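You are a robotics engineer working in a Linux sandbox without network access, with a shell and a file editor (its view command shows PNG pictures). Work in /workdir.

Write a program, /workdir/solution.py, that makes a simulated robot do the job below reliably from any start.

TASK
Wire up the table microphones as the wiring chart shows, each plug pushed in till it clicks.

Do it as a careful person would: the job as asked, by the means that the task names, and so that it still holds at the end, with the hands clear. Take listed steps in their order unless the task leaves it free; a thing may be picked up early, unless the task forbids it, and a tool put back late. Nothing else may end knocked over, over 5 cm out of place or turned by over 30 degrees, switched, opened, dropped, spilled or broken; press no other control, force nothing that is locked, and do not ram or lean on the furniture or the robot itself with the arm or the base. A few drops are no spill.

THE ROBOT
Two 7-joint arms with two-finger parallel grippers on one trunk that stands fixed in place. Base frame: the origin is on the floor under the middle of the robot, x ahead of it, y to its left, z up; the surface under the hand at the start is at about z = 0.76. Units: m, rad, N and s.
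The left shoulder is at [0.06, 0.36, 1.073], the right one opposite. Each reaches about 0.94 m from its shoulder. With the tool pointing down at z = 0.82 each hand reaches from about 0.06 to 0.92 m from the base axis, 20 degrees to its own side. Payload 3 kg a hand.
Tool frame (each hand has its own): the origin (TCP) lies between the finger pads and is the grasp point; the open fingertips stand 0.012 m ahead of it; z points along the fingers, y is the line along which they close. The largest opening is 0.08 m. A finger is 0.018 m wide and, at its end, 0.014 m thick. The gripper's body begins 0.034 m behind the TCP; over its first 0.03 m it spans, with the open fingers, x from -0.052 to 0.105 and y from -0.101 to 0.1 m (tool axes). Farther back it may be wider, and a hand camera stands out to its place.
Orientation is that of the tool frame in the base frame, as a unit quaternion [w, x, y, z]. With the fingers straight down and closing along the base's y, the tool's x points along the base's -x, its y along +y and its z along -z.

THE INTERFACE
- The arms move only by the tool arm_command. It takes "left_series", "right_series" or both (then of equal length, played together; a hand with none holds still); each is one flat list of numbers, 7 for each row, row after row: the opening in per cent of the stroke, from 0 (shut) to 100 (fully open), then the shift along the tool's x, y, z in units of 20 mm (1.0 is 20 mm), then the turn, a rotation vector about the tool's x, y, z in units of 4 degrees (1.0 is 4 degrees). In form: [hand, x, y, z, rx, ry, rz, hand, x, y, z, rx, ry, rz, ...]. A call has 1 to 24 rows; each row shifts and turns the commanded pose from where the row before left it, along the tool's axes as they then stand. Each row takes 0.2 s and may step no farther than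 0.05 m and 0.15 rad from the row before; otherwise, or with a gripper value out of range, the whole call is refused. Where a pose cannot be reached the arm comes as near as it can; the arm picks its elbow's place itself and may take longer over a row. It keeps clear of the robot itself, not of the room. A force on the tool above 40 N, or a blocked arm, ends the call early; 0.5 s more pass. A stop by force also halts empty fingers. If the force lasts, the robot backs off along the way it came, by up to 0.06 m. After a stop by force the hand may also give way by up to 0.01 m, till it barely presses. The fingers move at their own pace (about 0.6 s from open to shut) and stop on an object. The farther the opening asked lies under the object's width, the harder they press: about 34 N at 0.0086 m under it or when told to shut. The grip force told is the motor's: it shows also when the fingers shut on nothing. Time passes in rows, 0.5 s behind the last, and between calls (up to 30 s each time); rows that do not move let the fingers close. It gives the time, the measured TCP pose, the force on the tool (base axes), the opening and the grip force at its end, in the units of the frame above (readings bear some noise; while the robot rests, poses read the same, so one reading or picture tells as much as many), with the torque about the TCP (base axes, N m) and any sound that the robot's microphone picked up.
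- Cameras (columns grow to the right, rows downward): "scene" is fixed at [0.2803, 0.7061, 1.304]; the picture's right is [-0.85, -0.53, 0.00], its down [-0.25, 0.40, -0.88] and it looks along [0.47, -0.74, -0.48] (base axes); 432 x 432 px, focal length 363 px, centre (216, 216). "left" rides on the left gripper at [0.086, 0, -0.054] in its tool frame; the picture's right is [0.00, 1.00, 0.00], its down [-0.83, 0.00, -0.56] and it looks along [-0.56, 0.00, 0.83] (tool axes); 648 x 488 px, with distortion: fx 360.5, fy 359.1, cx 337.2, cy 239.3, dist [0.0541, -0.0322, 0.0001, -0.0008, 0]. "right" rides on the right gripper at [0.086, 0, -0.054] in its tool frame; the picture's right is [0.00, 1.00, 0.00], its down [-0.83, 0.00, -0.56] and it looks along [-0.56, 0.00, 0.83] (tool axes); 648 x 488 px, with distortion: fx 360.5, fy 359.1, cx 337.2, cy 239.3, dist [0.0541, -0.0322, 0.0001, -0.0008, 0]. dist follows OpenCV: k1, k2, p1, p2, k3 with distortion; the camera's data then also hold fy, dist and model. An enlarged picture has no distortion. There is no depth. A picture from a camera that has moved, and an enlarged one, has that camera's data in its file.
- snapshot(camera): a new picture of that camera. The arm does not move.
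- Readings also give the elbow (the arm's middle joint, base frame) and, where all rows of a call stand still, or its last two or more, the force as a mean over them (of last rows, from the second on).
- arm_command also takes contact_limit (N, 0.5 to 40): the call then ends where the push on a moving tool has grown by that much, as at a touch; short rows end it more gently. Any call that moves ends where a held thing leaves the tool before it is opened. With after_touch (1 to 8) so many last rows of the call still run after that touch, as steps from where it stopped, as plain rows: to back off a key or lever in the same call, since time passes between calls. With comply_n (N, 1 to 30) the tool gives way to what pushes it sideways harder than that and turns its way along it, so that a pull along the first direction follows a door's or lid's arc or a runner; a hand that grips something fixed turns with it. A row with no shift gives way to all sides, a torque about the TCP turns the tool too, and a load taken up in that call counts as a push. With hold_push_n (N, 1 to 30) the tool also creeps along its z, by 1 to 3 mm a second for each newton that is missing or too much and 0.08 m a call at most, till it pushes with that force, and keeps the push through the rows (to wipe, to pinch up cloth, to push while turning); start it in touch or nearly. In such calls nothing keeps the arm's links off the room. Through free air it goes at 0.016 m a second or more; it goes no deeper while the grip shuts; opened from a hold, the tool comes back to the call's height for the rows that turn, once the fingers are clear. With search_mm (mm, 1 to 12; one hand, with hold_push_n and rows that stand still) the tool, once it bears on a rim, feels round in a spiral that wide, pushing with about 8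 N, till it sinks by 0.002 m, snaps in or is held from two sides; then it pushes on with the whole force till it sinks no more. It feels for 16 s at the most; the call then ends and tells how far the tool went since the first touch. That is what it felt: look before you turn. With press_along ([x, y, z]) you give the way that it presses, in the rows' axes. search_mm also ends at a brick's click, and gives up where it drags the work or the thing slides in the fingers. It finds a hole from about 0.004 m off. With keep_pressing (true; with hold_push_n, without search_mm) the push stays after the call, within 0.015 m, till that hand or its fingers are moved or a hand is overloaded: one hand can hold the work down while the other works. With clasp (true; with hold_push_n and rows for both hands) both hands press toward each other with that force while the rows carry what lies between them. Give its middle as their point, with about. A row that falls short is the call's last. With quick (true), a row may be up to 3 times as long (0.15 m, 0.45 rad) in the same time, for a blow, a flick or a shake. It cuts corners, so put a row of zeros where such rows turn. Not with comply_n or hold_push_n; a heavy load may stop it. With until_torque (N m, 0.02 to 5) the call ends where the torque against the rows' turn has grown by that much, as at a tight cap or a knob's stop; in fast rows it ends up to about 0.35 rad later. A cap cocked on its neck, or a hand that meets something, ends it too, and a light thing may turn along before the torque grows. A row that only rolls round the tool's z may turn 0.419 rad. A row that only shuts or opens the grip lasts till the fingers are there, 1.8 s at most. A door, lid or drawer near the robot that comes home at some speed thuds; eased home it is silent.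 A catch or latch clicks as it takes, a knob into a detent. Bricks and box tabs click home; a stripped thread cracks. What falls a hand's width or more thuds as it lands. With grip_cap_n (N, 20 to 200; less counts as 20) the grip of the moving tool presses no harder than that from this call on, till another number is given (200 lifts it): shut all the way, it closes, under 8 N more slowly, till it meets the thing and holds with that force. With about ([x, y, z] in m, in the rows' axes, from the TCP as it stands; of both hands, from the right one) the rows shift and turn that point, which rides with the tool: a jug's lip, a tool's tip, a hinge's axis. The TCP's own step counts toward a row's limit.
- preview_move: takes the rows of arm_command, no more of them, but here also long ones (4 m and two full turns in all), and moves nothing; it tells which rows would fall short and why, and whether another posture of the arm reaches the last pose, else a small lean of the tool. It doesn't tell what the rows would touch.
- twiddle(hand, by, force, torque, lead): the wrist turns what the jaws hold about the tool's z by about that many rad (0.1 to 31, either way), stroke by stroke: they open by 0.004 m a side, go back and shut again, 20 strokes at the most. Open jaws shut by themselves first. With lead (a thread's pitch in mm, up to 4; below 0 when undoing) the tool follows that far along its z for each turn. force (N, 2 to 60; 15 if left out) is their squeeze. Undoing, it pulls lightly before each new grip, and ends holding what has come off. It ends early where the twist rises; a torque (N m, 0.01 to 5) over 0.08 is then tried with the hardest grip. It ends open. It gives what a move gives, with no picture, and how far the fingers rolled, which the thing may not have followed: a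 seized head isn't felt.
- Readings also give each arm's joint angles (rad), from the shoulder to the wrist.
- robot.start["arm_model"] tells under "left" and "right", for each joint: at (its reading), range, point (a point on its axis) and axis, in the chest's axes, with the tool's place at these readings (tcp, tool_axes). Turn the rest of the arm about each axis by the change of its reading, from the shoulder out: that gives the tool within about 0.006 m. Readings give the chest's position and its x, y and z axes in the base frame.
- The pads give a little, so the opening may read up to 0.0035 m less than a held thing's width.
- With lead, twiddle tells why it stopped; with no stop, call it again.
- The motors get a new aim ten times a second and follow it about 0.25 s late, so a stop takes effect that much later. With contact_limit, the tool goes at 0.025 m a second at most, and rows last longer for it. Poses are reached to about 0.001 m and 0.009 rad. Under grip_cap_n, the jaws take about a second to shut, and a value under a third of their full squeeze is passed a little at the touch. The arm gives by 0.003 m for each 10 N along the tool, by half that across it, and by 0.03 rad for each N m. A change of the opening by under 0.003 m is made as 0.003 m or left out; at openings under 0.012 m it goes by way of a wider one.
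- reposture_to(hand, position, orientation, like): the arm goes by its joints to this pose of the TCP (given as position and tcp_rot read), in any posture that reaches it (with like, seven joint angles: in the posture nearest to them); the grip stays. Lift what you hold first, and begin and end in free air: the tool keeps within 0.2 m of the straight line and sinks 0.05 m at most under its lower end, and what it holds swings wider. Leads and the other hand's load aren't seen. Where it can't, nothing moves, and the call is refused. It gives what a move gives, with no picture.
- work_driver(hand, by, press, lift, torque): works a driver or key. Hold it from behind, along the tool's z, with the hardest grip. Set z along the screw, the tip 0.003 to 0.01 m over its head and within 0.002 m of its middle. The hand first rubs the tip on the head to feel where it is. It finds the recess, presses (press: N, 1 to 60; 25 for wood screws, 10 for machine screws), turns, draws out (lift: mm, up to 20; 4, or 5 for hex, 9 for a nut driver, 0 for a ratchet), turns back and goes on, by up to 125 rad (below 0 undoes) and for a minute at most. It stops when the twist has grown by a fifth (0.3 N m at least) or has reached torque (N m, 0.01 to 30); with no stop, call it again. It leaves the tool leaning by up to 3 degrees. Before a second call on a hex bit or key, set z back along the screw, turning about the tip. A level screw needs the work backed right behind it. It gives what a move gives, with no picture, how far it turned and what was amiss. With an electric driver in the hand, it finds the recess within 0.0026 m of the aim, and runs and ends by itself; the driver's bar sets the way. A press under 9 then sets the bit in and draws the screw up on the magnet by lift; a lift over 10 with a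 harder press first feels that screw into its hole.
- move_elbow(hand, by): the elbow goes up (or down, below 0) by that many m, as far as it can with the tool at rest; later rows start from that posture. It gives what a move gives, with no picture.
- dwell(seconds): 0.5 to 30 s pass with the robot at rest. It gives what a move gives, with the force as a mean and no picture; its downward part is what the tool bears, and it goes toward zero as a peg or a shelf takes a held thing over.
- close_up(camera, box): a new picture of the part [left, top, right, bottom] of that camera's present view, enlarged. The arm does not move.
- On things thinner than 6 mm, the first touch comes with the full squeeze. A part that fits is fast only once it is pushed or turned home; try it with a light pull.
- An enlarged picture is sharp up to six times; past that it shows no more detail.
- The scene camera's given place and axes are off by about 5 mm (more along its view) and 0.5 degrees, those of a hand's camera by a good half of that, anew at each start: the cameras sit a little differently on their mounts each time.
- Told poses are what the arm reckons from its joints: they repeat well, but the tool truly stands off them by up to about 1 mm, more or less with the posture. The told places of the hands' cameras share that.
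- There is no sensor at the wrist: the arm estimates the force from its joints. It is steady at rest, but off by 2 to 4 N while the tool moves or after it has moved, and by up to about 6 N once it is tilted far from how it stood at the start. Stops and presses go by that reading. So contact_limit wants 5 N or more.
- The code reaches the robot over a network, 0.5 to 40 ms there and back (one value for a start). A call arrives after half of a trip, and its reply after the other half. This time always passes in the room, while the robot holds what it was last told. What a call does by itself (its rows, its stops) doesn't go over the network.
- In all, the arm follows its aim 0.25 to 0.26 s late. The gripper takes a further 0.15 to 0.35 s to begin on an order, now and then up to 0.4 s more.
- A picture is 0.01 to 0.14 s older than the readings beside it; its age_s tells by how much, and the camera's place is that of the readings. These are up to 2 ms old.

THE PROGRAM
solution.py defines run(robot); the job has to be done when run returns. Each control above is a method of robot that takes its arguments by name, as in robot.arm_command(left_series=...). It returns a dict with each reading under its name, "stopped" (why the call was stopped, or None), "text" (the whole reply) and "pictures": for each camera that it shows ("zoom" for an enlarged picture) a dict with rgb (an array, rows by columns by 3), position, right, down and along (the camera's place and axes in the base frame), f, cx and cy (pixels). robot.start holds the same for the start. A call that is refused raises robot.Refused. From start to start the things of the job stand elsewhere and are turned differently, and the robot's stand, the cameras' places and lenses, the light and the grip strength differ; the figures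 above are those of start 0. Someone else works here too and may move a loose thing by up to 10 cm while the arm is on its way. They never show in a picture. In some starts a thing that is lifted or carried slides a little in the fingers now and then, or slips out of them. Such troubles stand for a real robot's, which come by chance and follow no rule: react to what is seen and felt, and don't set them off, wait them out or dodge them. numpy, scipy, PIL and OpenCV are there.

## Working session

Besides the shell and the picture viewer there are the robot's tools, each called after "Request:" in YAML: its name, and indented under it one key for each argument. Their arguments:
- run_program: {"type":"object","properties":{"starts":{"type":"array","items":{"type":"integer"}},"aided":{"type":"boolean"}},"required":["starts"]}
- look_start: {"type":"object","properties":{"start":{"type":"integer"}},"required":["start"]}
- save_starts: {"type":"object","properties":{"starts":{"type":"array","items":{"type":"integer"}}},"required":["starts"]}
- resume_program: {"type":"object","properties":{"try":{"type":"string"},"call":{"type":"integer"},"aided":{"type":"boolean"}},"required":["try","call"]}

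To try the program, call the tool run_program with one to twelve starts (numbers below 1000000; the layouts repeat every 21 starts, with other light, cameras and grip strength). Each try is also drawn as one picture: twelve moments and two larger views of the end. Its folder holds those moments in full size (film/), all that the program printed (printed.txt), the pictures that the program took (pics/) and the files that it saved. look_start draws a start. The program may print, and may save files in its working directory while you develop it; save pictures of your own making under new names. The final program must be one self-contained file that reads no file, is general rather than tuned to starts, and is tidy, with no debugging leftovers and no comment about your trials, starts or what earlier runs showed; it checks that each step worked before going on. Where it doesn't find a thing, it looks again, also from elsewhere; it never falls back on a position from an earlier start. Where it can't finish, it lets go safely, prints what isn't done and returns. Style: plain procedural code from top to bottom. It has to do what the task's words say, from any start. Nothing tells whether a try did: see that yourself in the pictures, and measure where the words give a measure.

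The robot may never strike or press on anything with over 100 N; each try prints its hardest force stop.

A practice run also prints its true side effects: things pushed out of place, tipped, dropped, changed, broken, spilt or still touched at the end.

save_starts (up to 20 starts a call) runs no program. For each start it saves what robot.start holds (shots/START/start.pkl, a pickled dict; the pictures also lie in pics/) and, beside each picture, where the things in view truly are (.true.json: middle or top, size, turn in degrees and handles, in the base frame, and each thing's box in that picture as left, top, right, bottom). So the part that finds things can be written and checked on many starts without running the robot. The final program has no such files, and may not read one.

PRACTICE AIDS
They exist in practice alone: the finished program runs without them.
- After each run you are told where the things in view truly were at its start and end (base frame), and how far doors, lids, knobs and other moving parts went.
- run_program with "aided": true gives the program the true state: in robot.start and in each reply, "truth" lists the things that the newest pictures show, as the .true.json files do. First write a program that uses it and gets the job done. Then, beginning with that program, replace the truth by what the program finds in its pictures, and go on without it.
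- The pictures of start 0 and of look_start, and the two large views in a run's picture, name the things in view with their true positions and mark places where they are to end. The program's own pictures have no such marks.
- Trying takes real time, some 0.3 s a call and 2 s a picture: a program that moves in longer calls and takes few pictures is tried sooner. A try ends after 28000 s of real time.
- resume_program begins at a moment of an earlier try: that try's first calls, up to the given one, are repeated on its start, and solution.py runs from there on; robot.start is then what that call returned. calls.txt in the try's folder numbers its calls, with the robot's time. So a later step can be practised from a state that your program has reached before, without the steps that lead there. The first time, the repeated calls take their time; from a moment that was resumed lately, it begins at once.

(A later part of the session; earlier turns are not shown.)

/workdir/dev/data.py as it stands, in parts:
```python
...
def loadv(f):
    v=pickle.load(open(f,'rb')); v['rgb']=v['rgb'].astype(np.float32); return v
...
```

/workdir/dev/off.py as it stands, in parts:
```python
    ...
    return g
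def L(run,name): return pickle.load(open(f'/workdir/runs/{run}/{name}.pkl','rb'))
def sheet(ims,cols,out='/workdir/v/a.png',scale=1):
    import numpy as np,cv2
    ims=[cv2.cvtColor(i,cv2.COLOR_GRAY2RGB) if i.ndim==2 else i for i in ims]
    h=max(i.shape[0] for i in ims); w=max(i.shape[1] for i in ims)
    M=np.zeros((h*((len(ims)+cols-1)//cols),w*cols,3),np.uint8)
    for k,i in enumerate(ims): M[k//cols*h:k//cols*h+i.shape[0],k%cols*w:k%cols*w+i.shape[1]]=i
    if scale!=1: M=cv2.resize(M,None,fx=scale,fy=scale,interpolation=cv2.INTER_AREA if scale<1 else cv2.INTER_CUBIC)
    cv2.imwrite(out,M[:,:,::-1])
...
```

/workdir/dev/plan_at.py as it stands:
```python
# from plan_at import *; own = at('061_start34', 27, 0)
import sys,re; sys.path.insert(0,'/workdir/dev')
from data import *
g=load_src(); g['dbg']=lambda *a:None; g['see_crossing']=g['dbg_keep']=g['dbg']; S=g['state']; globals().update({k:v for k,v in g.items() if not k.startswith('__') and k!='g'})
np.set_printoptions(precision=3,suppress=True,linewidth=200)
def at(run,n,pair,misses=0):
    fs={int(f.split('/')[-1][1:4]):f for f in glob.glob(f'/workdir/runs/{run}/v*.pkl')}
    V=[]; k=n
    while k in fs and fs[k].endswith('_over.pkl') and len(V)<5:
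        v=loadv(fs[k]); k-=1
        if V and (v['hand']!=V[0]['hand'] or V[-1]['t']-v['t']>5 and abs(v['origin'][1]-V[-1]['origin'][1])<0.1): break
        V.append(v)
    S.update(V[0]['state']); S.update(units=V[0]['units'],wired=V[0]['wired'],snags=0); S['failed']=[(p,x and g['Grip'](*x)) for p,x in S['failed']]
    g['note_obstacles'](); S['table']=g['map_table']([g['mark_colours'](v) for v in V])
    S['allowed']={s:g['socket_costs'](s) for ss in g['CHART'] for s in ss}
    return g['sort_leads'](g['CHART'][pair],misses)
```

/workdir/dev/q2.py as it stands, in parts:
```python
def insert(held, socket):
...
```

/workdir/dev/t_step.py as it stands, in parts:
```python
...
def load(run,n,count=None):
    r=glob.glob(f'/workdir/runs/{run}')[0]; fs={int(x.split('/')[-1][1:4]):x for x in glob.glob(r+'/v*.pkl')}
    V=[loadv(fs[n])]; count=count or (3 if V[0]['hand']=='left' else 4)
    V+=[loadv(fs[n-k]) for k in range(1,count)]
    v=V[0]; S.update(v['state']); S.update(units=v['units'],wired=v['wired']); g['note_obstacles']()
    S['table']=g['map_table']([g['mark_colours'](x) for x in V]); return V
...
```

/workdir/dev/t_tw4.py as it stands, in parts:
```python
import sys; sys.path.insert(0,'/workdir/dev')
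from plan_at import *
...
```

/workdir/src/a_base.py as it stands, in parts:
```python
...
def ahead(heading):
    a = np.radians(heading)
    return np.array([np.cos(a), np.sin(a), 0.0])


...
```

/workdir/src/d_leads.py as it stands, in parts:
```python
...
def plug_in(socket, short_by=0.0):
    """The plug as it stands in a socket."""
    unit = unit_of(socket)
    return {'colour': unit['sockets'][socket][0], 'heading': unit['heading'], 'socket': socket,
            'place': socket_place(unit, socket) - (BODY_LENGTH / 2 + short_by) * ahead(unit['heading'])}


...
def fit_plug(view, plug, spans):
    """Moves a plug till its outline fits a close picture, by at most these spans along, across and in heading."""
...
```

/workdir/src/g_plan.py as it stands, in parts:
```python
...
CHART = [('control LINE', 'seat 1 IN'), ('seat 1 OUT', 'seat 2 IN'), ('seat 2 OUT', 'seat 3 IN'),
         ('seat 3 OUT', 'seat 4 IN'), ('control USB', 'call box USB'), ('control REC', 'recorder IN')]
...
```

Request:
run_program:
  starts: [210,211,213,214,215,216,217,218,220,221,223,225]

```text
start 210: the program ran to its end; ended at 977 s after 633 calls; force stops 0; side effects: none; picture: runs/070_start210/film.png
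truly, at the start (base frame, m): red audio lead middle [0.609, 0.162, 0.763]; red audio plug middle [0.624, 0.327, 0.766], turned -5.0 degrees; red audio plug middle [0.594, -0.002, 0.766], turned 175.0 degrees; white usb lead middle [0.705, 0.183, 0.763]; white usb plug middle [0.761, 0.336, 0.766], turned -20.0 degrees; white usb plug middle [0.648, 0.031, 0.766], turned 160.0 degrees; blue network lead middle [0.733, 0.088, 0.763]; blue network plug middle [0.767, 0.246, 0.766], turned -4.0 degrees; blue network plug middle [0.691, -0.07, 0.766], turned 170.0 degrees; blue network lead middle [0.701, -0.482, 0.763]; blue network plug middle [0.725, -0.319, 0.766], turned -9.0 degrees; blue network plug middle [0.677, -0.644, 0.766], turned 171.0 degrees; blue network lead middle [0.609, -0.4, 0.763]; blue network plug middle [0.582, -0.238, 0.766], turned 9.0 degrees; blue network plug middle [0.636, -0.562, 0.766], turned -171.0 degrees; blue network lead middle [0.671, -0.329, 0.763]
truly, at the end (base frame, m): red audio lead middle [0.677, 0.184, 0.802]; red audio plug middle [0.765, 0.166, 0.84], turned -89.0 degrees; red audio plug middle [0.765, 0.218, 0.784], turned -89.0 degrees; white usb lead middle [0.677, 0.094, 0.803]; white usb plug middle [0.764, 0.078, 0.84], turned -91.0 degrees; white usb plug middle [0.764, 0.123, 0.784], turned -89.0 degrees; blue network lead middle [0.687, -0.006, 0.773]; blue network plug middle [0.766, 0.039, 0.784], turned -91.0 degrees; blue network plug middle [0.786, -0.042, 0.784], turned -91.0 degrees; blue network lead middle [0.698, -0.298, 0.773]; blue network plug middle [0.789, -0.254, 0.784], turned -93.0 degrees; blue network plug middle [0.782, -0.355, 0.784], turned -87.0 degrees; blue network lead middle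 [0.683, -0.444, 0.773]; blue network plug middle [0.783, -0.418, 0.784], turned -92.0 degrees; blue network plug middle [0.76, -0.495, 0.784], turned -91.0 degrees; blue network lead middle [0.698, -0.143, 0.773]
The arm stays as it is: it found no way there; nothing moved
All leads are plugged in.

start 211: the program ran to its end; ended at 1146 s after 727 calls; force stops 1, the hardest at 40 N; side effects: none; picture: runs/070_start211/film.png
truly, at the start (base frame, m): red audio lead middle [0.607, 0.075, 0.763]; red audio plug middle [0.603, 0.24, 0.766], turned 1.0 degrees; red audio plug middle [0.611, -0.09, 0.766], turned -179.0 degrees; white usb lead middle [0.685, 0.107, 0.763]; white usb plug middle [0.648, 0.265, 0.766], turned 8.0 degrees; white usb plug middle [0.736, -0.047, 0.766], turned -163.0 degrees; blue network lead middle [0.706, 0.009, 0.765]; blue network plug middle [0.701, 0.172, 0.766], turned 9.0 degrees; blue network plug middle [0.686, -0.154, 0.766], turned 171.0 degrees; blue network lead middle [0.731, -0.312, 0.763]; blue network plug middle [0.724, -0.148, 0.766], turned 1.0 degrees; blue network plug middle [0.743, -0.477, 0.766], turned -176.0 degrees; blue network lead middle [0.608, -0.391, 0.763]; blue network plug middle [0.58, -0.229, 0.766], turned 10.0 degrees; blue network plug middle [0.637, -0.553, 0.766], turned -170.0 degrees; blue network lead middle [0.715, -0.415, 0.763]
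truly, at the end (base frame, m): red audio lead middle [0.656, 0.164, 0.801]; red audio plug middle [0.747, 0.168, 0.84], turned -74.0 degrees; red audio plug middle [0.733, 0.218, 0.784], turned -74.0 degrees; white usb lead middle [0.682, 0.074, 0.803]; white usb plug middle [0.756, 0.125, 0.784], turned -73.0 degrees; white usb plug middle [0.768, 0.082, 0.84], turned -76.0 degrees; blue network lead middle [0.689, -0.013, 0.773]; blue network plug middle [0.781, 0.045, 0.784], turned -76.0 degrees; blue network plug middle [0.772, -0.042, 0.784], turned -84.0 degrees; blue network lead middle [0.708, -0.158, 0.773]; blue network plug middle [0.776, -0.105, 0.784], turned -88.0 degrees; blue network plug middle [0.815, -0.198, 0.784], turned -85.0 degrees; blue network lead middle [0.732, -0.461, 0.773]; blue network plug middle [0.806, -0.422, 0.784], turned -88.0 degrees; blue network plug middle [0.836, -0.511, 0.784], turned -105.0 degrees; blue network lead middle [0.723, -0.304, 0.773]
All leads are plugged in.

start 213: the program ran to its end; ended at 966 s after 614 calls; force stops 2, the hardest at 61 N; side effects: none; picture: runs/070_start213/film.png
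truly, at the start (base frame, m): red audio lead middle [0.662, 0.104, 0.763]; red audio plug middle [0.657, 0.269, 0.766], turned 2.0 degrees; red audio plug middle [0.666, -0.061, 0.766], turned -178.0 degrees; white usb lead middle [0.739, 0.126, 0.763]; white usb plug middle [0.75, 0.288, 0.766], turned -4.0 degrees; white usb plug middle [0.728, -0.036, 0.766], turned 176.0 degrees; blue network lead middle [0.686, 0.173, 0.763]; blue network plug middle [0.685, 0.337, 0.766], turned 0.0 degrees; blue network plug middle [0.686, 0.008, 0.766], turned -180.0 degrees; blue network lead middle [0.591, -0.42, 0.763]; blue network plug middle [0.591, -0.255, 0.766], turned 0.0 degrees; blue network lead middle [0.636, -0.406, 0.763]; blue network plug middle [0.645, -0.242, 0.766], turned -3.0 degrees; blue network plug middle [0.626, -0.57, 0.766], turned 177.0 degrees; blue network lead middle [0.689, -0.344, 0.763]; blue network plug middle [0.683, -0.179, 0.766], turned 2.0 degrees
truly, at the end (base frame, m): red audio lead middle [0.695, 0.186, 0.801]; red audio plug middle [0.783, 0.169, 0.84], turned -89.0 degrees; red audio plug middle [0.784, 0.221, 0.784], turned -89.0 degrees; white usb lead middle [0.697, 0.094, 0.804]; white usb plug middle [0.784, 0.08, 0.84], turned -89.0 degrees; white usb plug middle [0.783, 0.126, 0.784], turned -88.0 degrees; blue network lead middle [0.699, 0.0, 0.773]; blue network plug middle [0.786, 0.042, 0.784], turned -90.0 degrees; blue network plug middle [0.791, -0.033, 0.784], turned -90.0 degrees; blue network lead middle [0.694, -0.447, 0.773]; blue network plug middle [0.771, -0.509, 0.784], turned -92.0 degrees; blue network plug middle [0.79, -0.41, 0.784], turned -95.0 degrees; blue network lead middle [0.711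, -0.289, 0.773]; blue network plug middle [0.805, -0.248, 0.784], turned -89.0 degrees; blue network plug middle [0.792, -0.347, 0.784], turned -90.0 degrees; blue network lead middle [0.707, -0.14, 0.773]
All leads are plugged in.

start 214: the program ran to its end; ended at 1146 s after 727 calls; force stops 4, the hardest at 43 N; side effects: none; picture: runs/070_start214/film.png
truly, at the start (base frame, m): red audio lead middle [0.647, 0.127, 0.763]; red audio plug middle [0.669, 0.291, 0.766], turned -8.0 degrees; red audio plug middle [0.625, -0.036, 0.766], turned 172.0 degrees; white usb lead middle [0.727, 0.188, 0.763]; white usb plug middle [0.739, 0.35, 0.766], turned -4.0 degrees; white usb plug middle [0.698, 0.028, 0.766], turned 164.0 degrees; blue network lead middle [0.73, 0.116, 0.764]; blue network plug middle [0.721, 0.28, 0.767], turned 4.0 degrees; blue network plug middle [0.73, -0.048, 0.766], turned 177.0 degrees; blue network lead middle [0.618, -0.398, 0.763]; blue network plug middle [0.618, -0.233, 0.766], turned 0.0 degrees; blue network plug middle [0.618, -0.562, 0.766], turned -180.0 degrees; blue network lead middle [0.75, -0.319, 0.763]; blue network plug middle [0.744, -0.155, 0.766], turned 2.0 degrees; blue network plug middle [0.755, -0.483, 0.766], turned -178.0 degrees; blue network lead middle [0.666, -0.299, 0.763]
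truly, at the end (base frame, m): red audio lead middle [0.673, 0.225, 0.802]; red audio plug middle [0.763, 0.214, 0.84], turned -84.0 degrees; red audio plug middle [0.757, 0.265, 0.784], turned -84.0 degrees; white usb lead middle [0.681, 0.133, 0.804]; white usb plug middle [0.769, 0.125, 0.84], turned -85.0 degrees; white usb plug middle [0.765, 0.171, 0.784], turned -84.0 degrees; blue network lead middle [0.694, 0.04, 0.773]; blue network plug middle [0.774, 0.087, 0.784], turned -86.0 degrees; blue network plug middle [0.792, 0.017, 0.784], turned -88.0 degrees; blue network lead middle [0.712, -0.094, 0.773]; blue network plug middle [0.792, -0.047, 0.784], turned -90.0 degrees; blue network plug middle [0.809, -0.146, 0.784], turned -89.0 degrees; blue network lead middle [0.749, -0.413, 0.773]; blue network plug middle [0.823, -0.365, 0.784], turned -95.0 degrees; blue network plug middle [0.851, -0.461, 0.784], turned -88.0 degrees; blue network lead middle [0.728, -0.251, 0.773]
All leads are plugged in.

start 215: the program ran to its end; ended at 983 s after 621 calls; force stops 0; side effects: none; picture: runs/070_start215/film.png
truly, at the start (base frame, m): red audio lead middle [0.628, 0.073, 0.763]; red audio plug middle [0.605, 0.237, 0.766], turned 8.0 degrees; red audio plug middle [0.65, -0.09, 0.766], turned -172.0 degrees; white usb lead middle [0.695, 0.196, 0.764]; white usb plug middle [0.665, 0.356, 0.766], turned 11.0 degrees; white usb plug middle [0.73, 0.038, 0.767], turned -167.0 degrees; blue network lead middle [0.703, 0.099, 0.763]; blue network plug middle [0.705, 0.263, 0.766], turned 1.0 degrees; blue network plug middle [0.701, -0.065, 0.766], turned 180.0 degrees; blue network lead middle [0.603, -0.348, 0.763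]; blue network plug middle [0.596, -0.183, 0.766], turned 2.0 degrees; blue network plug middle [0.609, -0.512, 0.766], turned -178.0 degrees; blue network lead middle [0.758, -0.365, 0.763]; blue network plug middle [0.768, -0.201, 0.766], turned -4.0 degrees; blue network plug middle [0.747, -0.529, 0.766], turned 176.0 degrees; blue network lead middle [0.707, -0.394, 0.763]
truly, at the end (base frame, m): red audio lead middle [0.67, 0.249, 0.801]; red audio plug middle [0.759, 0.232, 0.84], turned -88.0 degrees; red audio plug middle [0.757, 0.284, 0.784], turned -88.0 degrees; white usb lead middle [0.672, 0.157, 0.803]; white usb plug middle [0.759, 0.143, 0.84], turned -90.0 degrees; white usb plug middle [0.758, 0.189, 0.784], turned -89.0 degrees; blue network lead middle [0.668, 0.061, 0.772]; blue network plug middle [0.761, 0.105, 0.784], turned -90.0 degrees; blue network plug middle [0.752, 0.012, 0.784], turned -92.0 degrees; blue network lead middle [0.699, -0.249, 0.773]; blue network plug middle [0.785, -0.207, 0.784], turned -89.0 degrees; blue network plug middle [0.789, -0.3, 0.784], turned -89.0 degrees; blue network lead middle [0.717, -0.414, 0.773]; blue network plug middle [0.789, -0.363, 0.784], turned -91.0 degrees; blue network plug middle [0.82, -0.457, 0.784], turned -84.0 degrees; blue network lead middle [0.679, -0.098, 0.773]
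All leads are plugged in.

start 216: the program ran to its end; ended at 1108 s after 717 calls; force stops 2, the hardest at 50 N; side effects: none; picture: runs/070_start216/film.png
truly, at the start (base frame, m): red audio lead middle [0.62, 0.067, 0.763]; red audio plug middle [0.597, 0.231, 0.766], turned 7.0 degrees; red audio plug middle [0.644, -0.096, 0.766], turned -172.0 degrees; white usb lead middle [0.637, 0.179, 0.765]; white usb plug middle [0.666, 0.338, 0.767], turned -19.0 degrees; white usb plug middle [0.635, 0.017, 0.766], turned -177.0 degrees; blue network lead middle [0.644, 0.25, 0.763]; blue network plug middle [0.608, 0.411, 0.766], turned 9.0 degrees; blue network plug middle [0.68, 0.09, 0.766], turned -169.0 degrees; blue network lead middle [0.669, -0.216, 0.763]; blue network plug middle [0.696, -0.054, 0.766], turned -11.0 degrees; blue network plug middle [0.647, -0.379, 0.766], turned 174.0 degrees; blue network lead middle [0.622, -0.334, 0.763]; blue network plug middle [0.649, -0.172, 0.766], turned -10.0 degrees; blue network plug middle [0.595, -0.496, 0.766], turned 170.0 degrees; blue network lead middle [0.724, -0.332, 0.763]
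truly, at the end (base frame, m): red audio lead middle [0.652, 0.302, 0.802]; white usb lead middle [0.652, 0.21, 0.803]; white usb plug middle [0.738, 0.238, 0.784], turned -89.0 degrees; white usb plug middle [0.738, 0.193, 0.84], turned -91.0 degrees; blue network lead middle [0.68, 0.089, 0.774]; blue network plug middle [0.777, 0.072, 0.784], turned -89.0 degrees; blue network plug middle [0.74, 0.154, 0.784], turned -89.0 degrees; blue network lead middle [0.688, -0.038, 0.773]; blue network plug middle [0.777, 0.009, 0.784], turned -92.0 degrees; blue network plug middle [0.774, -0.094, 0.784], turned -86.0 degrees; blue network lead middle [0.68, -0.343, 0.773]; blue network plug middle [0.778, -0.312, 0.784], turned -89.0 degrees; blue network plug middle [0.757, -0.406, 0.785], turned -99.0 degrees; blue network lead middle [0.688, -0.199, 0.773]; blue network plug middle [0.777, -0.156, 0.784], turned -91.0 degrees; blue network plug middle [0.774, -0.249, 0.784], turned -85.0 degrees
All leads are plugged in.

start 217: the program ran to its end; ended at 1024 s after 645 calls; force stops 2, the hardest at 47 N; side effects: none; picture: runs/070_start217/film.png
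truly, at the start (base frame, m): red audio lead middle [0.599, 0.042, 0.763]; red audio plug middle [0.589, 0.206, 0.766], turned 4.0 degrees; red audio plug middle [0.61, -0.123, 0.766], turned -176.0 degrees; white usb lead middle [0.656, 0.06, 0.763]; white usb plug middle [0.651, 0.222, 0.766], turned 2.0 degrees; white usb plug middle [0.66, -0.103, 0.766], turned -178.0 degrees; blue network lead middle [0.712, 0.039, 0.763]; blue network plug middle [0.69, 0.202, 0.766], turned 7.0 degrees; blue network plug middle [0.733, -0.124, 0.766], turned -173.0 degrees; blue network lead middle [0.591, -0.454, 0.763]; blue network plug middle [0.577, -0.29, 0.766], turned 5.0 degrees; blue network plug middle [0.605, -0.618, 0.766], turned -175.0 degrees; blue network lead middle [0.659, -0.47, 0.763]; blue network plug middle [0.657, -0.305, 0.766], turned 1.0 degrees; blue network plug middle [0.662, -0.634, 0.766], turned -179.0 degrees; blue network lead middle [0.691, -0.392, 0.763]
truly, at the end (base frame, m): red audio lead middle [0.688, 0.143, 0.802]; red audio plug middle [0.778, 0.139, 0.84], turned -80.0 degrees; red audio plug middle [0.769, 0.19, 0.784], turned -80.0 degrees; white usb lead middle [0.703, 0.052, 0.803]; white usb plug middle [0.791, 0.051, 0.84], turned -81.0 degrees; white usb plug middle [0.783, 0.095, 0.784], turned -78.0 degrees; blue network lead middle [0.711, -0.049, 0.773]; blue network plug middle [0.799, 0.013, 0.784], turned -81.0 degrees; blue network plug middle [0.799, -0.086, 0.784], turned -85.0 degrees; blue network lead middle [0.682, -0.5, 0.773]; blue network plug middle [0.77, -0.461, 0.784], turned -97.0 degrees; blue network lead middle [0.678, -0.347, 0.773]; blue network plug middle [0.758, -0.303, 0.784], turned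 -91.0 degrees; blue network plug middle [0.775, -0.399, 0.784], turned -92.0 degrees; blue network lead middle [0.695, -0.181, 0.773]; blue network plug middle [0.802, -0.148, 0.784], turned -89.0 degrees
All leads are plugged in.

start 218: the program ran to its end; ended at 1173 s after 718 calls; force stops 3, the hardest at 78 N; side effects: none; picture: runs/070_start218/film.png
truly, at the start (base frame, m): red audio lead middle [0.607, -0.046, 0.763]; red audio plug middle [0.627, 0.117, 0.766], turned -7.0 degrees; red audio plug middle [0.587, -0.21, 0.766], turned 173.0 degrees; white usb lead middle [0.646, 0.093, 0.763]; white usb plug middle [0.636, 0.255, 0.766], turned 4.0 degrees; white usb plug middle [0.656, -0.069, 0.766], turned -176.0 degrees; blue network lead middle [0.71, 0.017, 0.763]; blue network plug middle [0.687, 0.18, 0.766], turned 8.0 degrees; blue network plug middle [0.732, -0.146, 0.766], turned -172.0 degrees; blue network lead middle [0.643, -0.366, 0.763]; blue network plug middle [0.687, -0.208, 0.766], turned -15.0 degrees; blue network plug middle [0.599, -0.525, 0.766], turned 164.0 degrees; blue network lead middle [0.708, -0.501, 0.765]; blue network plug middle [0.669, -0.342, 0.766], turned 10.0 degrees; blue network plug middle [0.758, -0.658, 0.766], turned -161.0 degrees; blue network lead middle [0.709, -0.488, 0.763]
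truly, at the end (base frame, m): red audio lead middle [0.656, 0.124, 0.801]; red audio plug middle [0.747, 0.134, 0.84], turned -71.0 degrees; red audio plug middle [0.729, 0.183, 0.784], turned -70.0 degrees; white usb lead middle [0.687, 0.039, 0.803]; white usb plug middle [0.759, 0.092, 0.784], turned -68.0 degrees; white usb plug middle [0.774, 0.05, 0.84], turned -73.0 degrees; blue network lead middle [0.688, -0.044, 0.772]; blue network plug middle [0.762, -0.081, 0.784], turned -92.0 degrees; blue network plug middle [0.788, 0.013, 0.784], turned -72.0 degrees; blue network lead middle [0.681, -0.191, 0.773]; blue network plug middle [0.758, -0.145, 0.784], turned -95.0 degrees; blue network plug middle [0.779, -0.24, 0.784], turned -86.0 degrees; blue network lead middle [0.687, -0.34, 0.773]; blue network plug middle [0.781, -0.303, 0.784], turned -91.0 degrees; blue network plug middle [0.768, -0.393, 0.784], turned -88.0 degrees; blue network lead middle [0.685, -0.49, 0.773]
All leads are plugged in.

start 220: the program ran to its end; ended at 952 s after 628 calls; force stops 2, the hardest at 46 N; side effects: none; picture: runs/070_start220/film.png
truly, at the start (base frame, m): red audio lead middle [0.703, 0.222, 0.763]; red audio plug middle [0.668, 0.383, 0.766], turned 12.0 degrees; red audio plug middle [0.737, 0.06, 0.766], turned -168.0 degrees; white usb lead middle [0.63, 0.2, 0.763]; white usb plug middle [0.631, 0.363, 0.766], turned -1.0 degrees; white usb plug middle [0.628, 0.038, 0.766], turned 179.0 degrees; blue network lead middle [0.729, 0.028, 0.763]; blue network plug middle [0.694, 0.189, 0.766], turned 12.0 degrees; blue network plug middle [0.764, -0.133, 0.766], turned -168.0 degrees; blue network lead middle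 [0.651, -0.243, 0.763]; blue network plug middle [0.681, -0.082, 0.766], turned -11.0 degrees; blue network plug middle [0.621, -0.405, 0.766], turned 169.0 degrees; blue network lead middle [0.692, -0.246, 0.763]; blue network plug middle [0.722, -0.084, 0.766], turned -11.0 degrees; blue network plug middle [0.662, -0.407, 0.766], turned 169.0 degrees; blue network lead middle [0.728, -0.378, 0.763]
truly, at the end (base frame, m): red audio lead middle [0.685, 0.254, 0.802]; red audio plug middle [0.774, 0.237, 0.84], turned -89.0 degrees; red audio plug middle [0.773, 0.289, 0.784], turned -89.0 degrees; white usb lead middle [0.685, 0.169, 0.804]; white usb plug middle [0.771, 0.15, 0.84], turned -94.0 degrees; white usb plug middle [0.772, 0.194, 0.784], turned -89.0 degrees; blue network lead middle [0.696, 0.051, 0.773]; blue network plug middle [0.774, 0.109, 0.784], turned -90.0 degrees; blue network plug middle [0.792, 0.015, 0.784], turned -87.0 degrees; blue network lead middle [0.702, -0.398, 0.774]; blue network plug middle [0.774, -0.356, 0.784], turned -98.0 degrees; blue network plug middle [0.805, -0.454, 0.785], turned -98.0 degrees; blue network lead middle [0.714, -0.097, 0.773]; blue network plug middle [0.794, -0.047, 0.784], turned -92.0 degrees; blue network plug middle [0.808, -0.147, 0.784], turned -84.0 degrees; blue network lead middle [0.709, -0.237, 0.773]
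All leads are plugged in.

start 221: the program ran to its end; ended at 956 s after 633 calls; force stops 4, the hardest at 40 N; side effects: none; picture: runs/070_start221/film.png
truly, at the start (base frame, m): red audio lead middle [0.593, 0.236, 0.763]; red audio plug middle [0.59, 0.401, 0.766], turned 1.0 degrees; red audio plug middle [0.596, 0.071, 0.766], turned -179.0 degrees; white usb lead middle [0.639, 0.237, 0.763]; white usb plug middle [0.638, 0.399, 0.766], turned 0.0 degrees; white usb plug middle [0.64, 0.074, 0.766], turned -180.0 degrees; blue network lead middle [0.696, 0.143, 0.763]; blue network plug middle [0.687, 0.307, 0.766], turned 3.0 degrees; blue network plug middle [0.704, -0.021, 0.766], turned -177.0 degrees; blue network lead middle [0.603, -0.208, 0.763]; blue network plug middle [0.608, -0.043, 0.766], turned -1.0 degrees; blue network plug middle [0.599, -0.372, 0.766], turned 179.0 degrees; blue network lead middle [0.65, -0.177, 0.763]; blue network plug middle [0.659, -0.012, 0.766], turned -3.0 degrees; blue network plug middle [0.64, -0.341, 0.766], turned 177.0 degrees; blue network lead middle [0.725, -0.303, 0.763]
truly, at the end (base frame, m): red audio plug middle [0.753, 0.331, 0.84], turned -73.0 degrees; white usb lead middle [0.69, 0.236, 0.804]; white usb plug middle [0.778, 0.245, 0.84], turned -73.0 degrees; white usb plug middle [0.764, 0.289, 0.784], turned -72.0 degrees; blue network lead middle [0.704, 0.148, 0.773]; blue network plug middle [0.791, 0.209, 0.784], turned -74.0 degrees; blue network plug middle [0.793, 0.116, 0.784], turned -88.0 degrees; blue network lead middle [0.711, -0.289, 0.773]; blue network plug middle [0.782, -0.255, 0.784], turned -91.0 degrees; blue network plug middle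 [0.816, -0.34, 0.784], turned -111.0 degrees; blue network lead middle [0.721, 0.043, 0.773]; blue network plug middle [0.796, -0.026, 0.784], turned -95.0 degrees; blue network plug middle [0.793, 0.053, 0.784], turned -92.0 degrees; blue network lead middle [0.699, -0.131, 0.773]; blue network plug middle [0.791, -0.09, 0.784], turned -96.0 degrees; blue network plug middle [0.78, -0.192, 0.784], turned -87.0 degrees
All leads are plugged in.

start 223: the program ran to its end; ended at 1057 s after 686 calls; force stops 2, the hardest at 40 N; side effects: none; picture: runs/070_start223/film.png
truly, at the start (base frame, m): red audio lead middle [0.613, 0.093, 0.763]; red audio plug middle [0.625, 0.258, 0.766], turned -2.0 degrees; red audio plug middle [0.597, -0.071, 0.766], turned 175.0 degrees; white usb lead middle [0.633, 0.181, 0.763]; white usb plug middle [0.629, 0.343, 0.766], turned 5.0 degrees; white usb plug middle [0.635, 0.019, 0.766], turned -179.0 degrees; blue network lead middle [0.721, 0.097, 0.763]; blue network plug middle [0.68, 0.256, 0.766], turned 14.0 degrees; blue network plug middle [0.761, -0.062, 0.766], turned -166.0 degrees; blue network lead middle [0.592, -0.38, 0.763]; blue network plug middle [0.586, -0.216, 0.766], turned 2.0 degrees; blue network plug middle [0.598, -0.544, 0.766], turned -178.0 degrees; blue network lead middle [0.644, -0.287, 0.763]; blue network plug middle [0.651, -0.123, 0.766], turned -2.0 degrees; blue network plug middle [0.638, -0.452, 0.766], turned 178.0 degrees; blue network lead middle [0.75, -0.306, 0.763]
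truly, at the end (base frame, m): red audio lead middle [0.658, 0.23, 0.801]; red audio plug middle [0.747, 0.215, 0.84], turned -87.0 degrees; red audio plug middle [0.744, 0.267, 0.784], turned -87.0 degrees; white usb lead middle [0.663, 0.138, 0.804]; white usb plug middle [0.749, 0.126, 0.84], turned -88.0 degrees; white usb plug middle [0.747, 0.171, 0.784], turned -86.0 degrees; blue network lead middle [0.687, 0.034, 0.773]; blue network plug middle [0.753, 0.088, 0.784], turned -89.0 degrees; blue network plug middle [0.794, 0.017, 0.784], turned -87.0 degrees; blue network lead middle [0.705, -0.252, 0.773]; blue network plug middle [0.792, -0.204, 0.784], turned -92.0 degrees; blue network plug middle [0.793, -0.305, 0.784], turned -83.0 degrees; blue network lead middle [0.701, -0.404, 0.773]; blue network plug middle [0.779, -0.463, 0.784], turned -95.0 degrees; blue network plug middle [0.798, -0.367, 0.784], turned -87.0 degrees; blue network lead middle [0.705, -0.087, 0.773]
All leads are plugged in.

start 225: the program ran to its end; ended at 1114 s after 740 calls; force stops 1, the hardest at 45 N; side effects: none; picture: runs/070_start225/film.png
truly, at the start (base frame, m): red audio lead middle [0.682, 0.146, 0.764]; red audio plug middle [0.67, 0.311, 0.767], turned 5.0 degrees; red audio plug middle [0.693, -0.018, 0.766], turned -176.0 degrees; white usb lead middle [0.719, 0.071, 0.764]; white usb plug middle [0.665, 0.222, 0.767], turned 26.0 degrees; white usb plug middle [0.762, -0.085, 0.766], turned -164.0 degrees; blue network lead middle [0.684, 0.266, 0.764]; blue network plug middle [0.689, 0.431, 0.766], turned -2.0 degrees; blue network plug middle [0.673, 0.102, 0.768], turned 173.0 degrees; blue network lead middle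 [0.581, -0.267, 0.764]; blue network plug middle [0.565, -0.105, 0.766], turned 8.0 degrees; blue network plug middle [0.547, -0.419, 0.766], turned 146.0 degrees; blue network lead middle [0.606, -0.346, 0.764]; blue network plug middle [0.665, -0.198, 0.766], turned -32.0 degrees; blue network plug middle [0.598, -0.508, 0.766], turned -176.0 degrees; blue network lead middle [0.689, -0.256, 0.763]
truly, at the end (base frame, m): red audio lead middle [0.683, 0.295, 0.802]; red audio plug middle [0.773, 0.282, 0.84], turned -85.0 degrees; red audio plug middle [0.767, 0.334, 0.784], turned -84.0 degrees; white usb lead middle [0.691, 0.2, 0.8]; white usb plug middle [0.775, 0.24, 0.784], turned -86.0 degrees; white usb plug middle [0.779, 0.193, 0.84], turned -84.0 degrees; blue network lead middle [0.706, 0.081, 0.774]; blue network plug middle [0.779, 0.064, 0.784], turned -89.0 degrees; blue network plug middle [0.785, 0.154, 0.784], turned -83.0 degrees; blue network lead middle [0.712, -0.196, 0.773]; blue network plug middle [0.802, -0.157, 0.784], turned -93.0 degrees; blue network plug middle [0.799, -0.25, 0.784], turned -89.0 degrees; blue network lead middle [0.72, -0.359, 0.774]; blue network plug middle [0.797, -0.312, 0.784], turned -94.0 degrees; blue network plug middle [0.817, -0.409, 0.785], turned -86.0 degrees; blue network lead middle [0.704, -0.047, 0.773]
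All leads are plugged in.
```

```bash
cd /workdir && md5sum solution.py && ls runs/070_start210 && ls runs/070_start210/pics | tail -5 && ls runs/070_start210/pics | wc -l && tail -4 runs/070_start210/calls.txt | cut -c1-200; grep -il "thud\|pop" runs/070_*/*.txt; head -c 600 runs/070_start210/pics/$(ls runs/070_start210/pics | grep json | tail -1)
```

```text
c9e916e9b98906247d2e8cf689442583  solution.py
calls.txt
film
film.png
pics
printed.txt
solution.py
674_left.png
677_right.json
677_right.png
679_right.json
679_right.png
236
629 974.2 s arm_command
630 974.3 s snapshot
631 975.1 s arm_command
632 977.0 s arm_command
{"position": [0.5197, -0.5219, 0.9436], "right": [-0.0029, 1.0, 0.0028], "down": [0.5563, -0.0008, 0.831], "along": [0.831, 0.004, -0.5563], "f": 360.5, "cx": 337.2, "cy": 239.3, "fy": 359.1, "dist": [0.0541, -0.0322, 0.0001, -0.0008, 0], "model": "radial", "age_s": 0.014}
```

```bash
cd /workdir && cat > dev/ends2.py <<'EOF'
# ends2.py RUNGLOB scale : the program's four last pictures of each run
import sys,glob,json; sys.path.insert(0,'/workdir/dev')
from off import *
import numpy as np, cv2
ims=[]
for d in sorted(glob.glob('/workdir/runs/'+sys.argv[1])):
    fs=sorted((f for f in glob.glob(d+'/pics/*.png') if f.endswith(('_left.png','_right.png'))),key=lambda f:int(f.split('/')[-1].split('_')[0]))
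    fs=[(f,json.load(open(f[:-3]+'json'))['position']) for f in fs]
    print(d.split('/')[-1],len(fs),fs[-1][0].split('/')[-1],np.round([p[1] for _,p in fs[-4:]],2))
    for f,p in sorted(fs[-4:],key=lambda a:-a[1][1]):
        im=np.ascontiguousarray(cv2.imread(f)[::-1,::-1,::-1][60:330]); cv2.putText(im,d.split('start')[-1],(4,260),0,1,(0,255,0),2); ims.append(im)
sheet(ims,4,scale=float(sys.argv[2]))
EOF
python3 dev/ends2.py '070_*' 0.55
```

```text
070_start210 117 679_right.png [ 0.26 -0.   -0.25 -0.52]
070_start211 129 780_right.png [ 0.26  0.   -0.25 -0.52]
070_start213 114 661_right.png [ 0.26 -0.   -0.25 -0.52]
070_start214 126 777_right.png [ 0.26  0.   -0.25 -0.52]
070_start215 119 667_right.png [ 0.26 -0.   -0.25 -0.52]
070_start216 136 770_right.png [ 0.26 -0.   -0.25 -0.52]
070_start217 120 690_right.png [ 0.26  0.   -0.25 -0.52]
070_start218 131 766_right.png [ 0.26  0.   -0.25 -0.52]
070_start220 113 675_right.png [ 0.26 -0.   -0.25 -0.52]
070_start221 115 682_right.png [ 0.26 -0.   -0.25 -0.52]
070_start223 120 738_right.png [ 0.26  0.   -0.25 -0.52]
070_start225 147 789_right.png [ 0.26 -0.   -0.25 -0.52]
```

View /workdir/v/a.png

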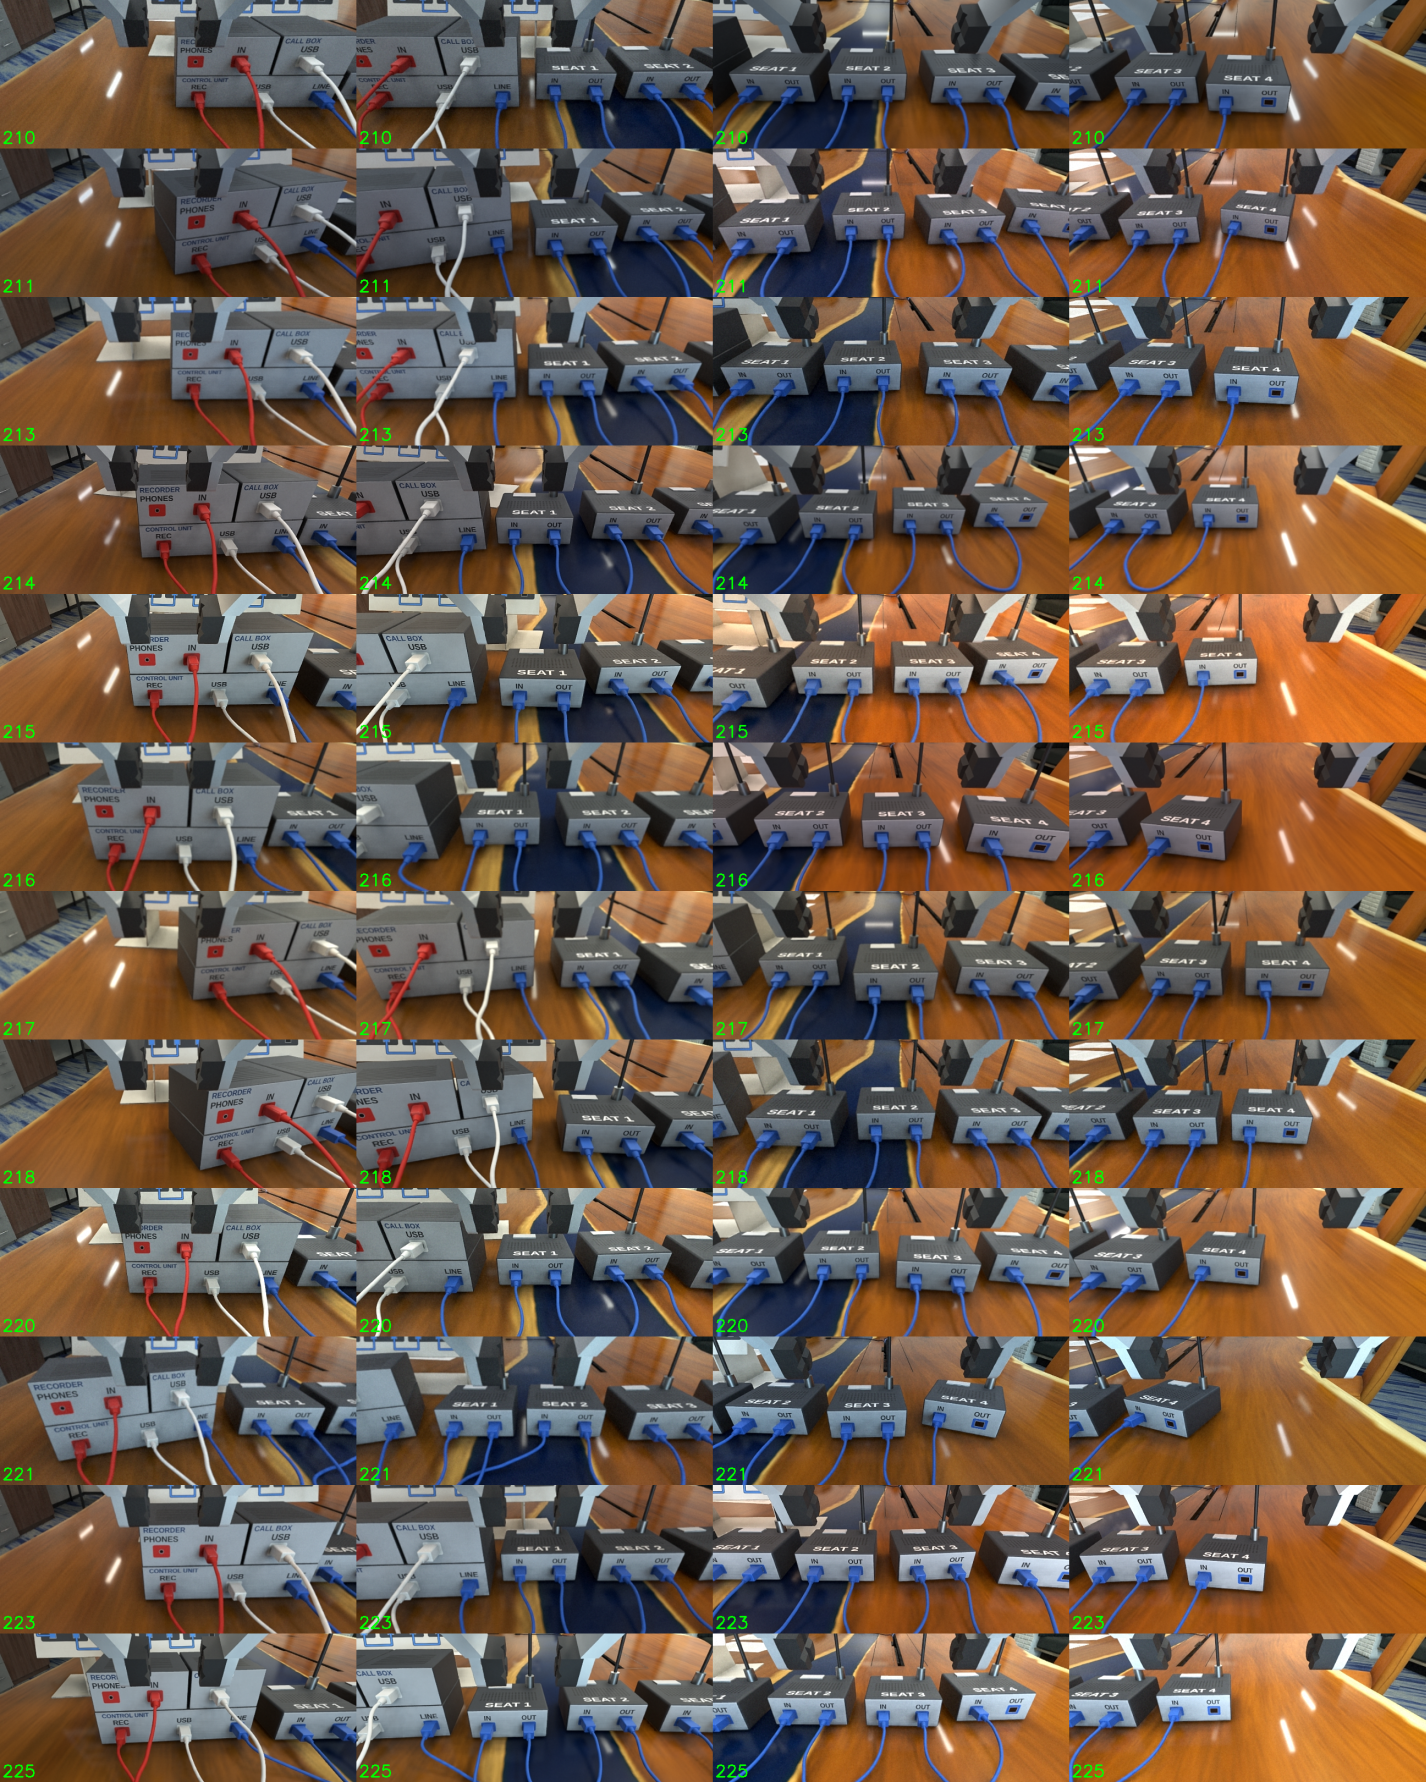

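```bash
cd /workdir && cat > dev/moved.py <<'EOF'
# moved.py RUNGLOB : shift and turn of each unit, from the first survey of that layout to the plugs in the run's last pictures
import sys,json,re; sys.path.insert(0,'/workdir/dev')
from plan_at import *
def first_units(layout):
    for d in sorted(glob.glob('/workdir/runs/0[4-6]*_start*'),reverse=True):
        f=glob.glob(d+'/v004_unit.pkl')
        if int(d.split('start')[-1])%21==layout and f: return loadv(f[0])['units']
A=np.array([[0,1,0],[-0.83,0,-0.56],[-0.56,0,0.83]]); A/=np.linalg.norm(A,axis=1)[:,None]
def view(f):
    j=json.load(open(f[:-3]+'json')); ax=np.array([j['right'],j['down'],j['along']])
    return {'rgb':cv2.imread(f)[...,::-1].astype(np.float32),'origin':np.array(j['position']),'axes':ax,'focal':np.array([j['f'],j['fy']]),'centre':np.array([j['cx'],j['cy']])-.5,'dist':np.array(j['dist'])}
for d in sorted(glob.glob('/workdir/runs/'+sys.argv[1])):
    n=int(d.split('start')[-1]); S['units']=first_units(n%21)
    fs=sorted((f for f in glob.glob(d+'/pics/*.png') if f.endswith(('_left.png','_right.png'))),key=lambda f:int(f.split('/')[-1].split('_')[0]))
    V=[view(f) for f in fs[-4:]]; out=[]
    for s in [s for ss in CHART for s in ss if 'USB' not in s]:
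        p=plug_in(s); v=min(V,key=lambda v:abs(v['origin'][1]-p['place'][1]))
        q=max((fit_plug(v,{**p,'place':p['place']+a*ahead(p['heading']),'heading':p['heading']+t},(0.012,0.015,12)) for a in (0,0.02,0.04) for t in (-12,12)),key=lambda q:q['fit'])
        out.append((1000*np.linalg.norm(q['place']-p['place']),abs(q['heading']-p['heading']),q['fit'],s))
    a=max(out); b=max(out,key=lambda o:o[1])
    print(n,f"most shift {a[0]:.0f} mm ({a[3]}), most turn {b[1]:.0f} deg ({b[3]}), worst fit {min(o[2] for o in out):.2f}; start headings",[round(u['heading']) for u in S['units'].values()])
EOF
python3 dev/moved.py '070_*'; for r in runs/070_*; do echo -n "$(basename $r | cut -c10-):$(grep -c dwell $r/calls.txt) "; done
```

```text
210 most shift 8 mm (seat 2 IN), most turn 9 deg (recorder IN), worst fit 0.44; start headings [0, -1, 0, 0, -2]
211 most shift 11 mm (seat 2 OUT), most turn 6 deg (recorder IN), worst fit 0.40; start headings [15, 4, 2, 5, -17]
213 most shift 13 mm (seat 3 IN), most turn 10 deg (seat 2 OUT), worst fit 0.40; start headings [1, 0, 3, -4, -4]
214 most shift 12 mm (seat 4 IN), most turn 10 deg (recorder IN), worst fit 0.47; start headings [5, 1, -3, -2, 2]
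215 most shift 3 mm (seat 3 OUT), most turn 7 deg (recorder IN), worst fit 0.48; start headings [1, -3, 0, 0, 4]
216 most shift 8 mm (seat 1 OUT), most turn 8 deg (recorder IN), worst fit 0.44; start headings [-1, 0, 2, 4, -10]
217 most shift 19 mm (seat 1 OUT), most turn 7 deg (seat 2 OUT), worst fit 0.46; start headings [9, 0, 2, -4, -2]
218 most shift 10 mm (seat 1 OUT), most turn 8 deg (seat 3 OUT), worst fit 0.44; start headings [20, -2, 3, 0, -4]
220 most shift 15 mm (control REC), most turn 9 deg (recorder IN), worst fit 0.47; start headings [2, 1, 3, -5, -8]
221 most shift 10 mm (seat 4 IN), most turn 20 deg (control LINE), worst fit 0.42; start headings [18, 0, -3, 2, -22]
223 most shift 12 mm (seat 1 OUT), most turn 9 deg (seat 2 OUT), worst fit 0.43; start headings [3, 0, 0, 5, -6]
225 most shift 21 mm (seat 2 OUT), most turn 16 deg (recorder IN), worst fit 0.37; start headings [6, 3, -1, -2, 4]
210:4 211:7 213:5 214:6 215:4 216:6 217:5 218:6 220:3 221:4 223:5 225:6 
```

```bash
cd /workdir && md5sum solution.py old/final1.py && wc -l solution.py && python3 dev/lint.py; grep -n "open(\|pickle\|truth\|imwrite\|np.save" solution.py | head; sed -n 1,90p solution.py
```

```text
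c9e916e9b98906247d2e8cf689442583  solution.py
c9e916e9b98906247d2e8cf689442583  old/final1.py
1779 solution.py
unused arg wiring_steps plugs
undefined set()
state keys [('robot', 2), ('first view', 2), ('obstacles', 2), ('tipped', 2), ('vain looks', 3), ('mount', 3), ('snags', 3), ('allowed', 3)]
Counter({110: 85, 120: 6})
"""Wires up the table microphones.

The hand cameras find the sockets and map the leads.  For each pair of sockets on the chart, other leads are
lifted out of the way, and each plug is felt into its socket and pushed or squeezed in till it is heard to click.

Headings are in degrees about the vertical (0 is straight ahead).  A hand's tilt is how far its
fingers lean toward its heading; its camera is on the side that it leans away from.
"""
from collections import namedtuple
from itertools import combinations, product

import cv2
import numpy as np
from scipy import ndimage
from scipy.optimize import least_squares
from scipy.spatial.distance import cdist
from scipy.spatial.transform import Rotation

TABLE_Z, TABLE_EDGE_X = 0.760, 0.545
UP = np.array([0.0, 0.0, 1.0])
SIDE = {'left': 1, 'right': -1}
SHOULDER = {'left': np.array([0.06, 0.36, 1.073]), 'right': np.array([0.06, -0.36, 1.073])}
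ROWS = 22

state = {}


# ---------------------------------------------------------------- geometry

def ahead(heading):
    a = np.radians(heading)
    return np.array([np.cos(a), np.sin(a), 0.0])


def leftward(heading):
    return ahead(heading + 90)


def wrap(angle):
    return (angle + 180) % 360 - 180


def heading_of(vector):
    return np.degrees(np.arctan2(vector[1], vector[0]))


def at_height(point, z):
    return np.array([point[0], point[1], z])


def tool_axes(heading, tilt, roll=0.0):
    return Rotation.from_euler('ZXY', [heading, roll, 180 - tilt], degrees=True).as_matrix()


def level_axes(heading):
    return np.column_stack([ahead(heading), leftward(heading), UP])


# ---------------------------------------------------------------- the arms

def call(name, **arguments):
    reply = getattr(state['robot'], name)(**arguments)
    state['now'] = {**state['now'], **reply}
    state['clicked'] |= any(line.startswith('heard') and 'snap' in line for line in reply['text'].split('\n'))
    return reply


def tool_pose(hand):
    w, x, y, z = state['now'][hand + '_tcp_rot']
    return np.array(state['now'][hand + '_position'], float), Rotation.from_quat([x, y, z, w]).as_matrix()


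def wrist_middle(hand, point):
    return heading_of(point - SHOULDER[hand]) - 44 * SIDE[hand]


def wrist_heading(hand, point, heading):
    """The heading, give or take whole turns, that lies nearest the middle of the wrist's range."""
    return wrist_middle(hand, point) + wrap(heading - wrist_middle(hand, point))


def reaches(hand, point, heading, tilt, roll=0.0):
    pointing = tool_axes(heading, tilt, roll)[:, 2]
    wrist = point - 0.207 * pointing - SHOULDER[hand]
    stretch = np.hypot(wrist @ pointing, np.linalg.norm(np.cross(wrist, pointing)) - 0.088)
    return stretch < 0.695 and abs(wrap(heading - wrist_middle(hand, point))) < 158


def stance(hand):
    """Place, heading, tilt and roll of a hand."""
```

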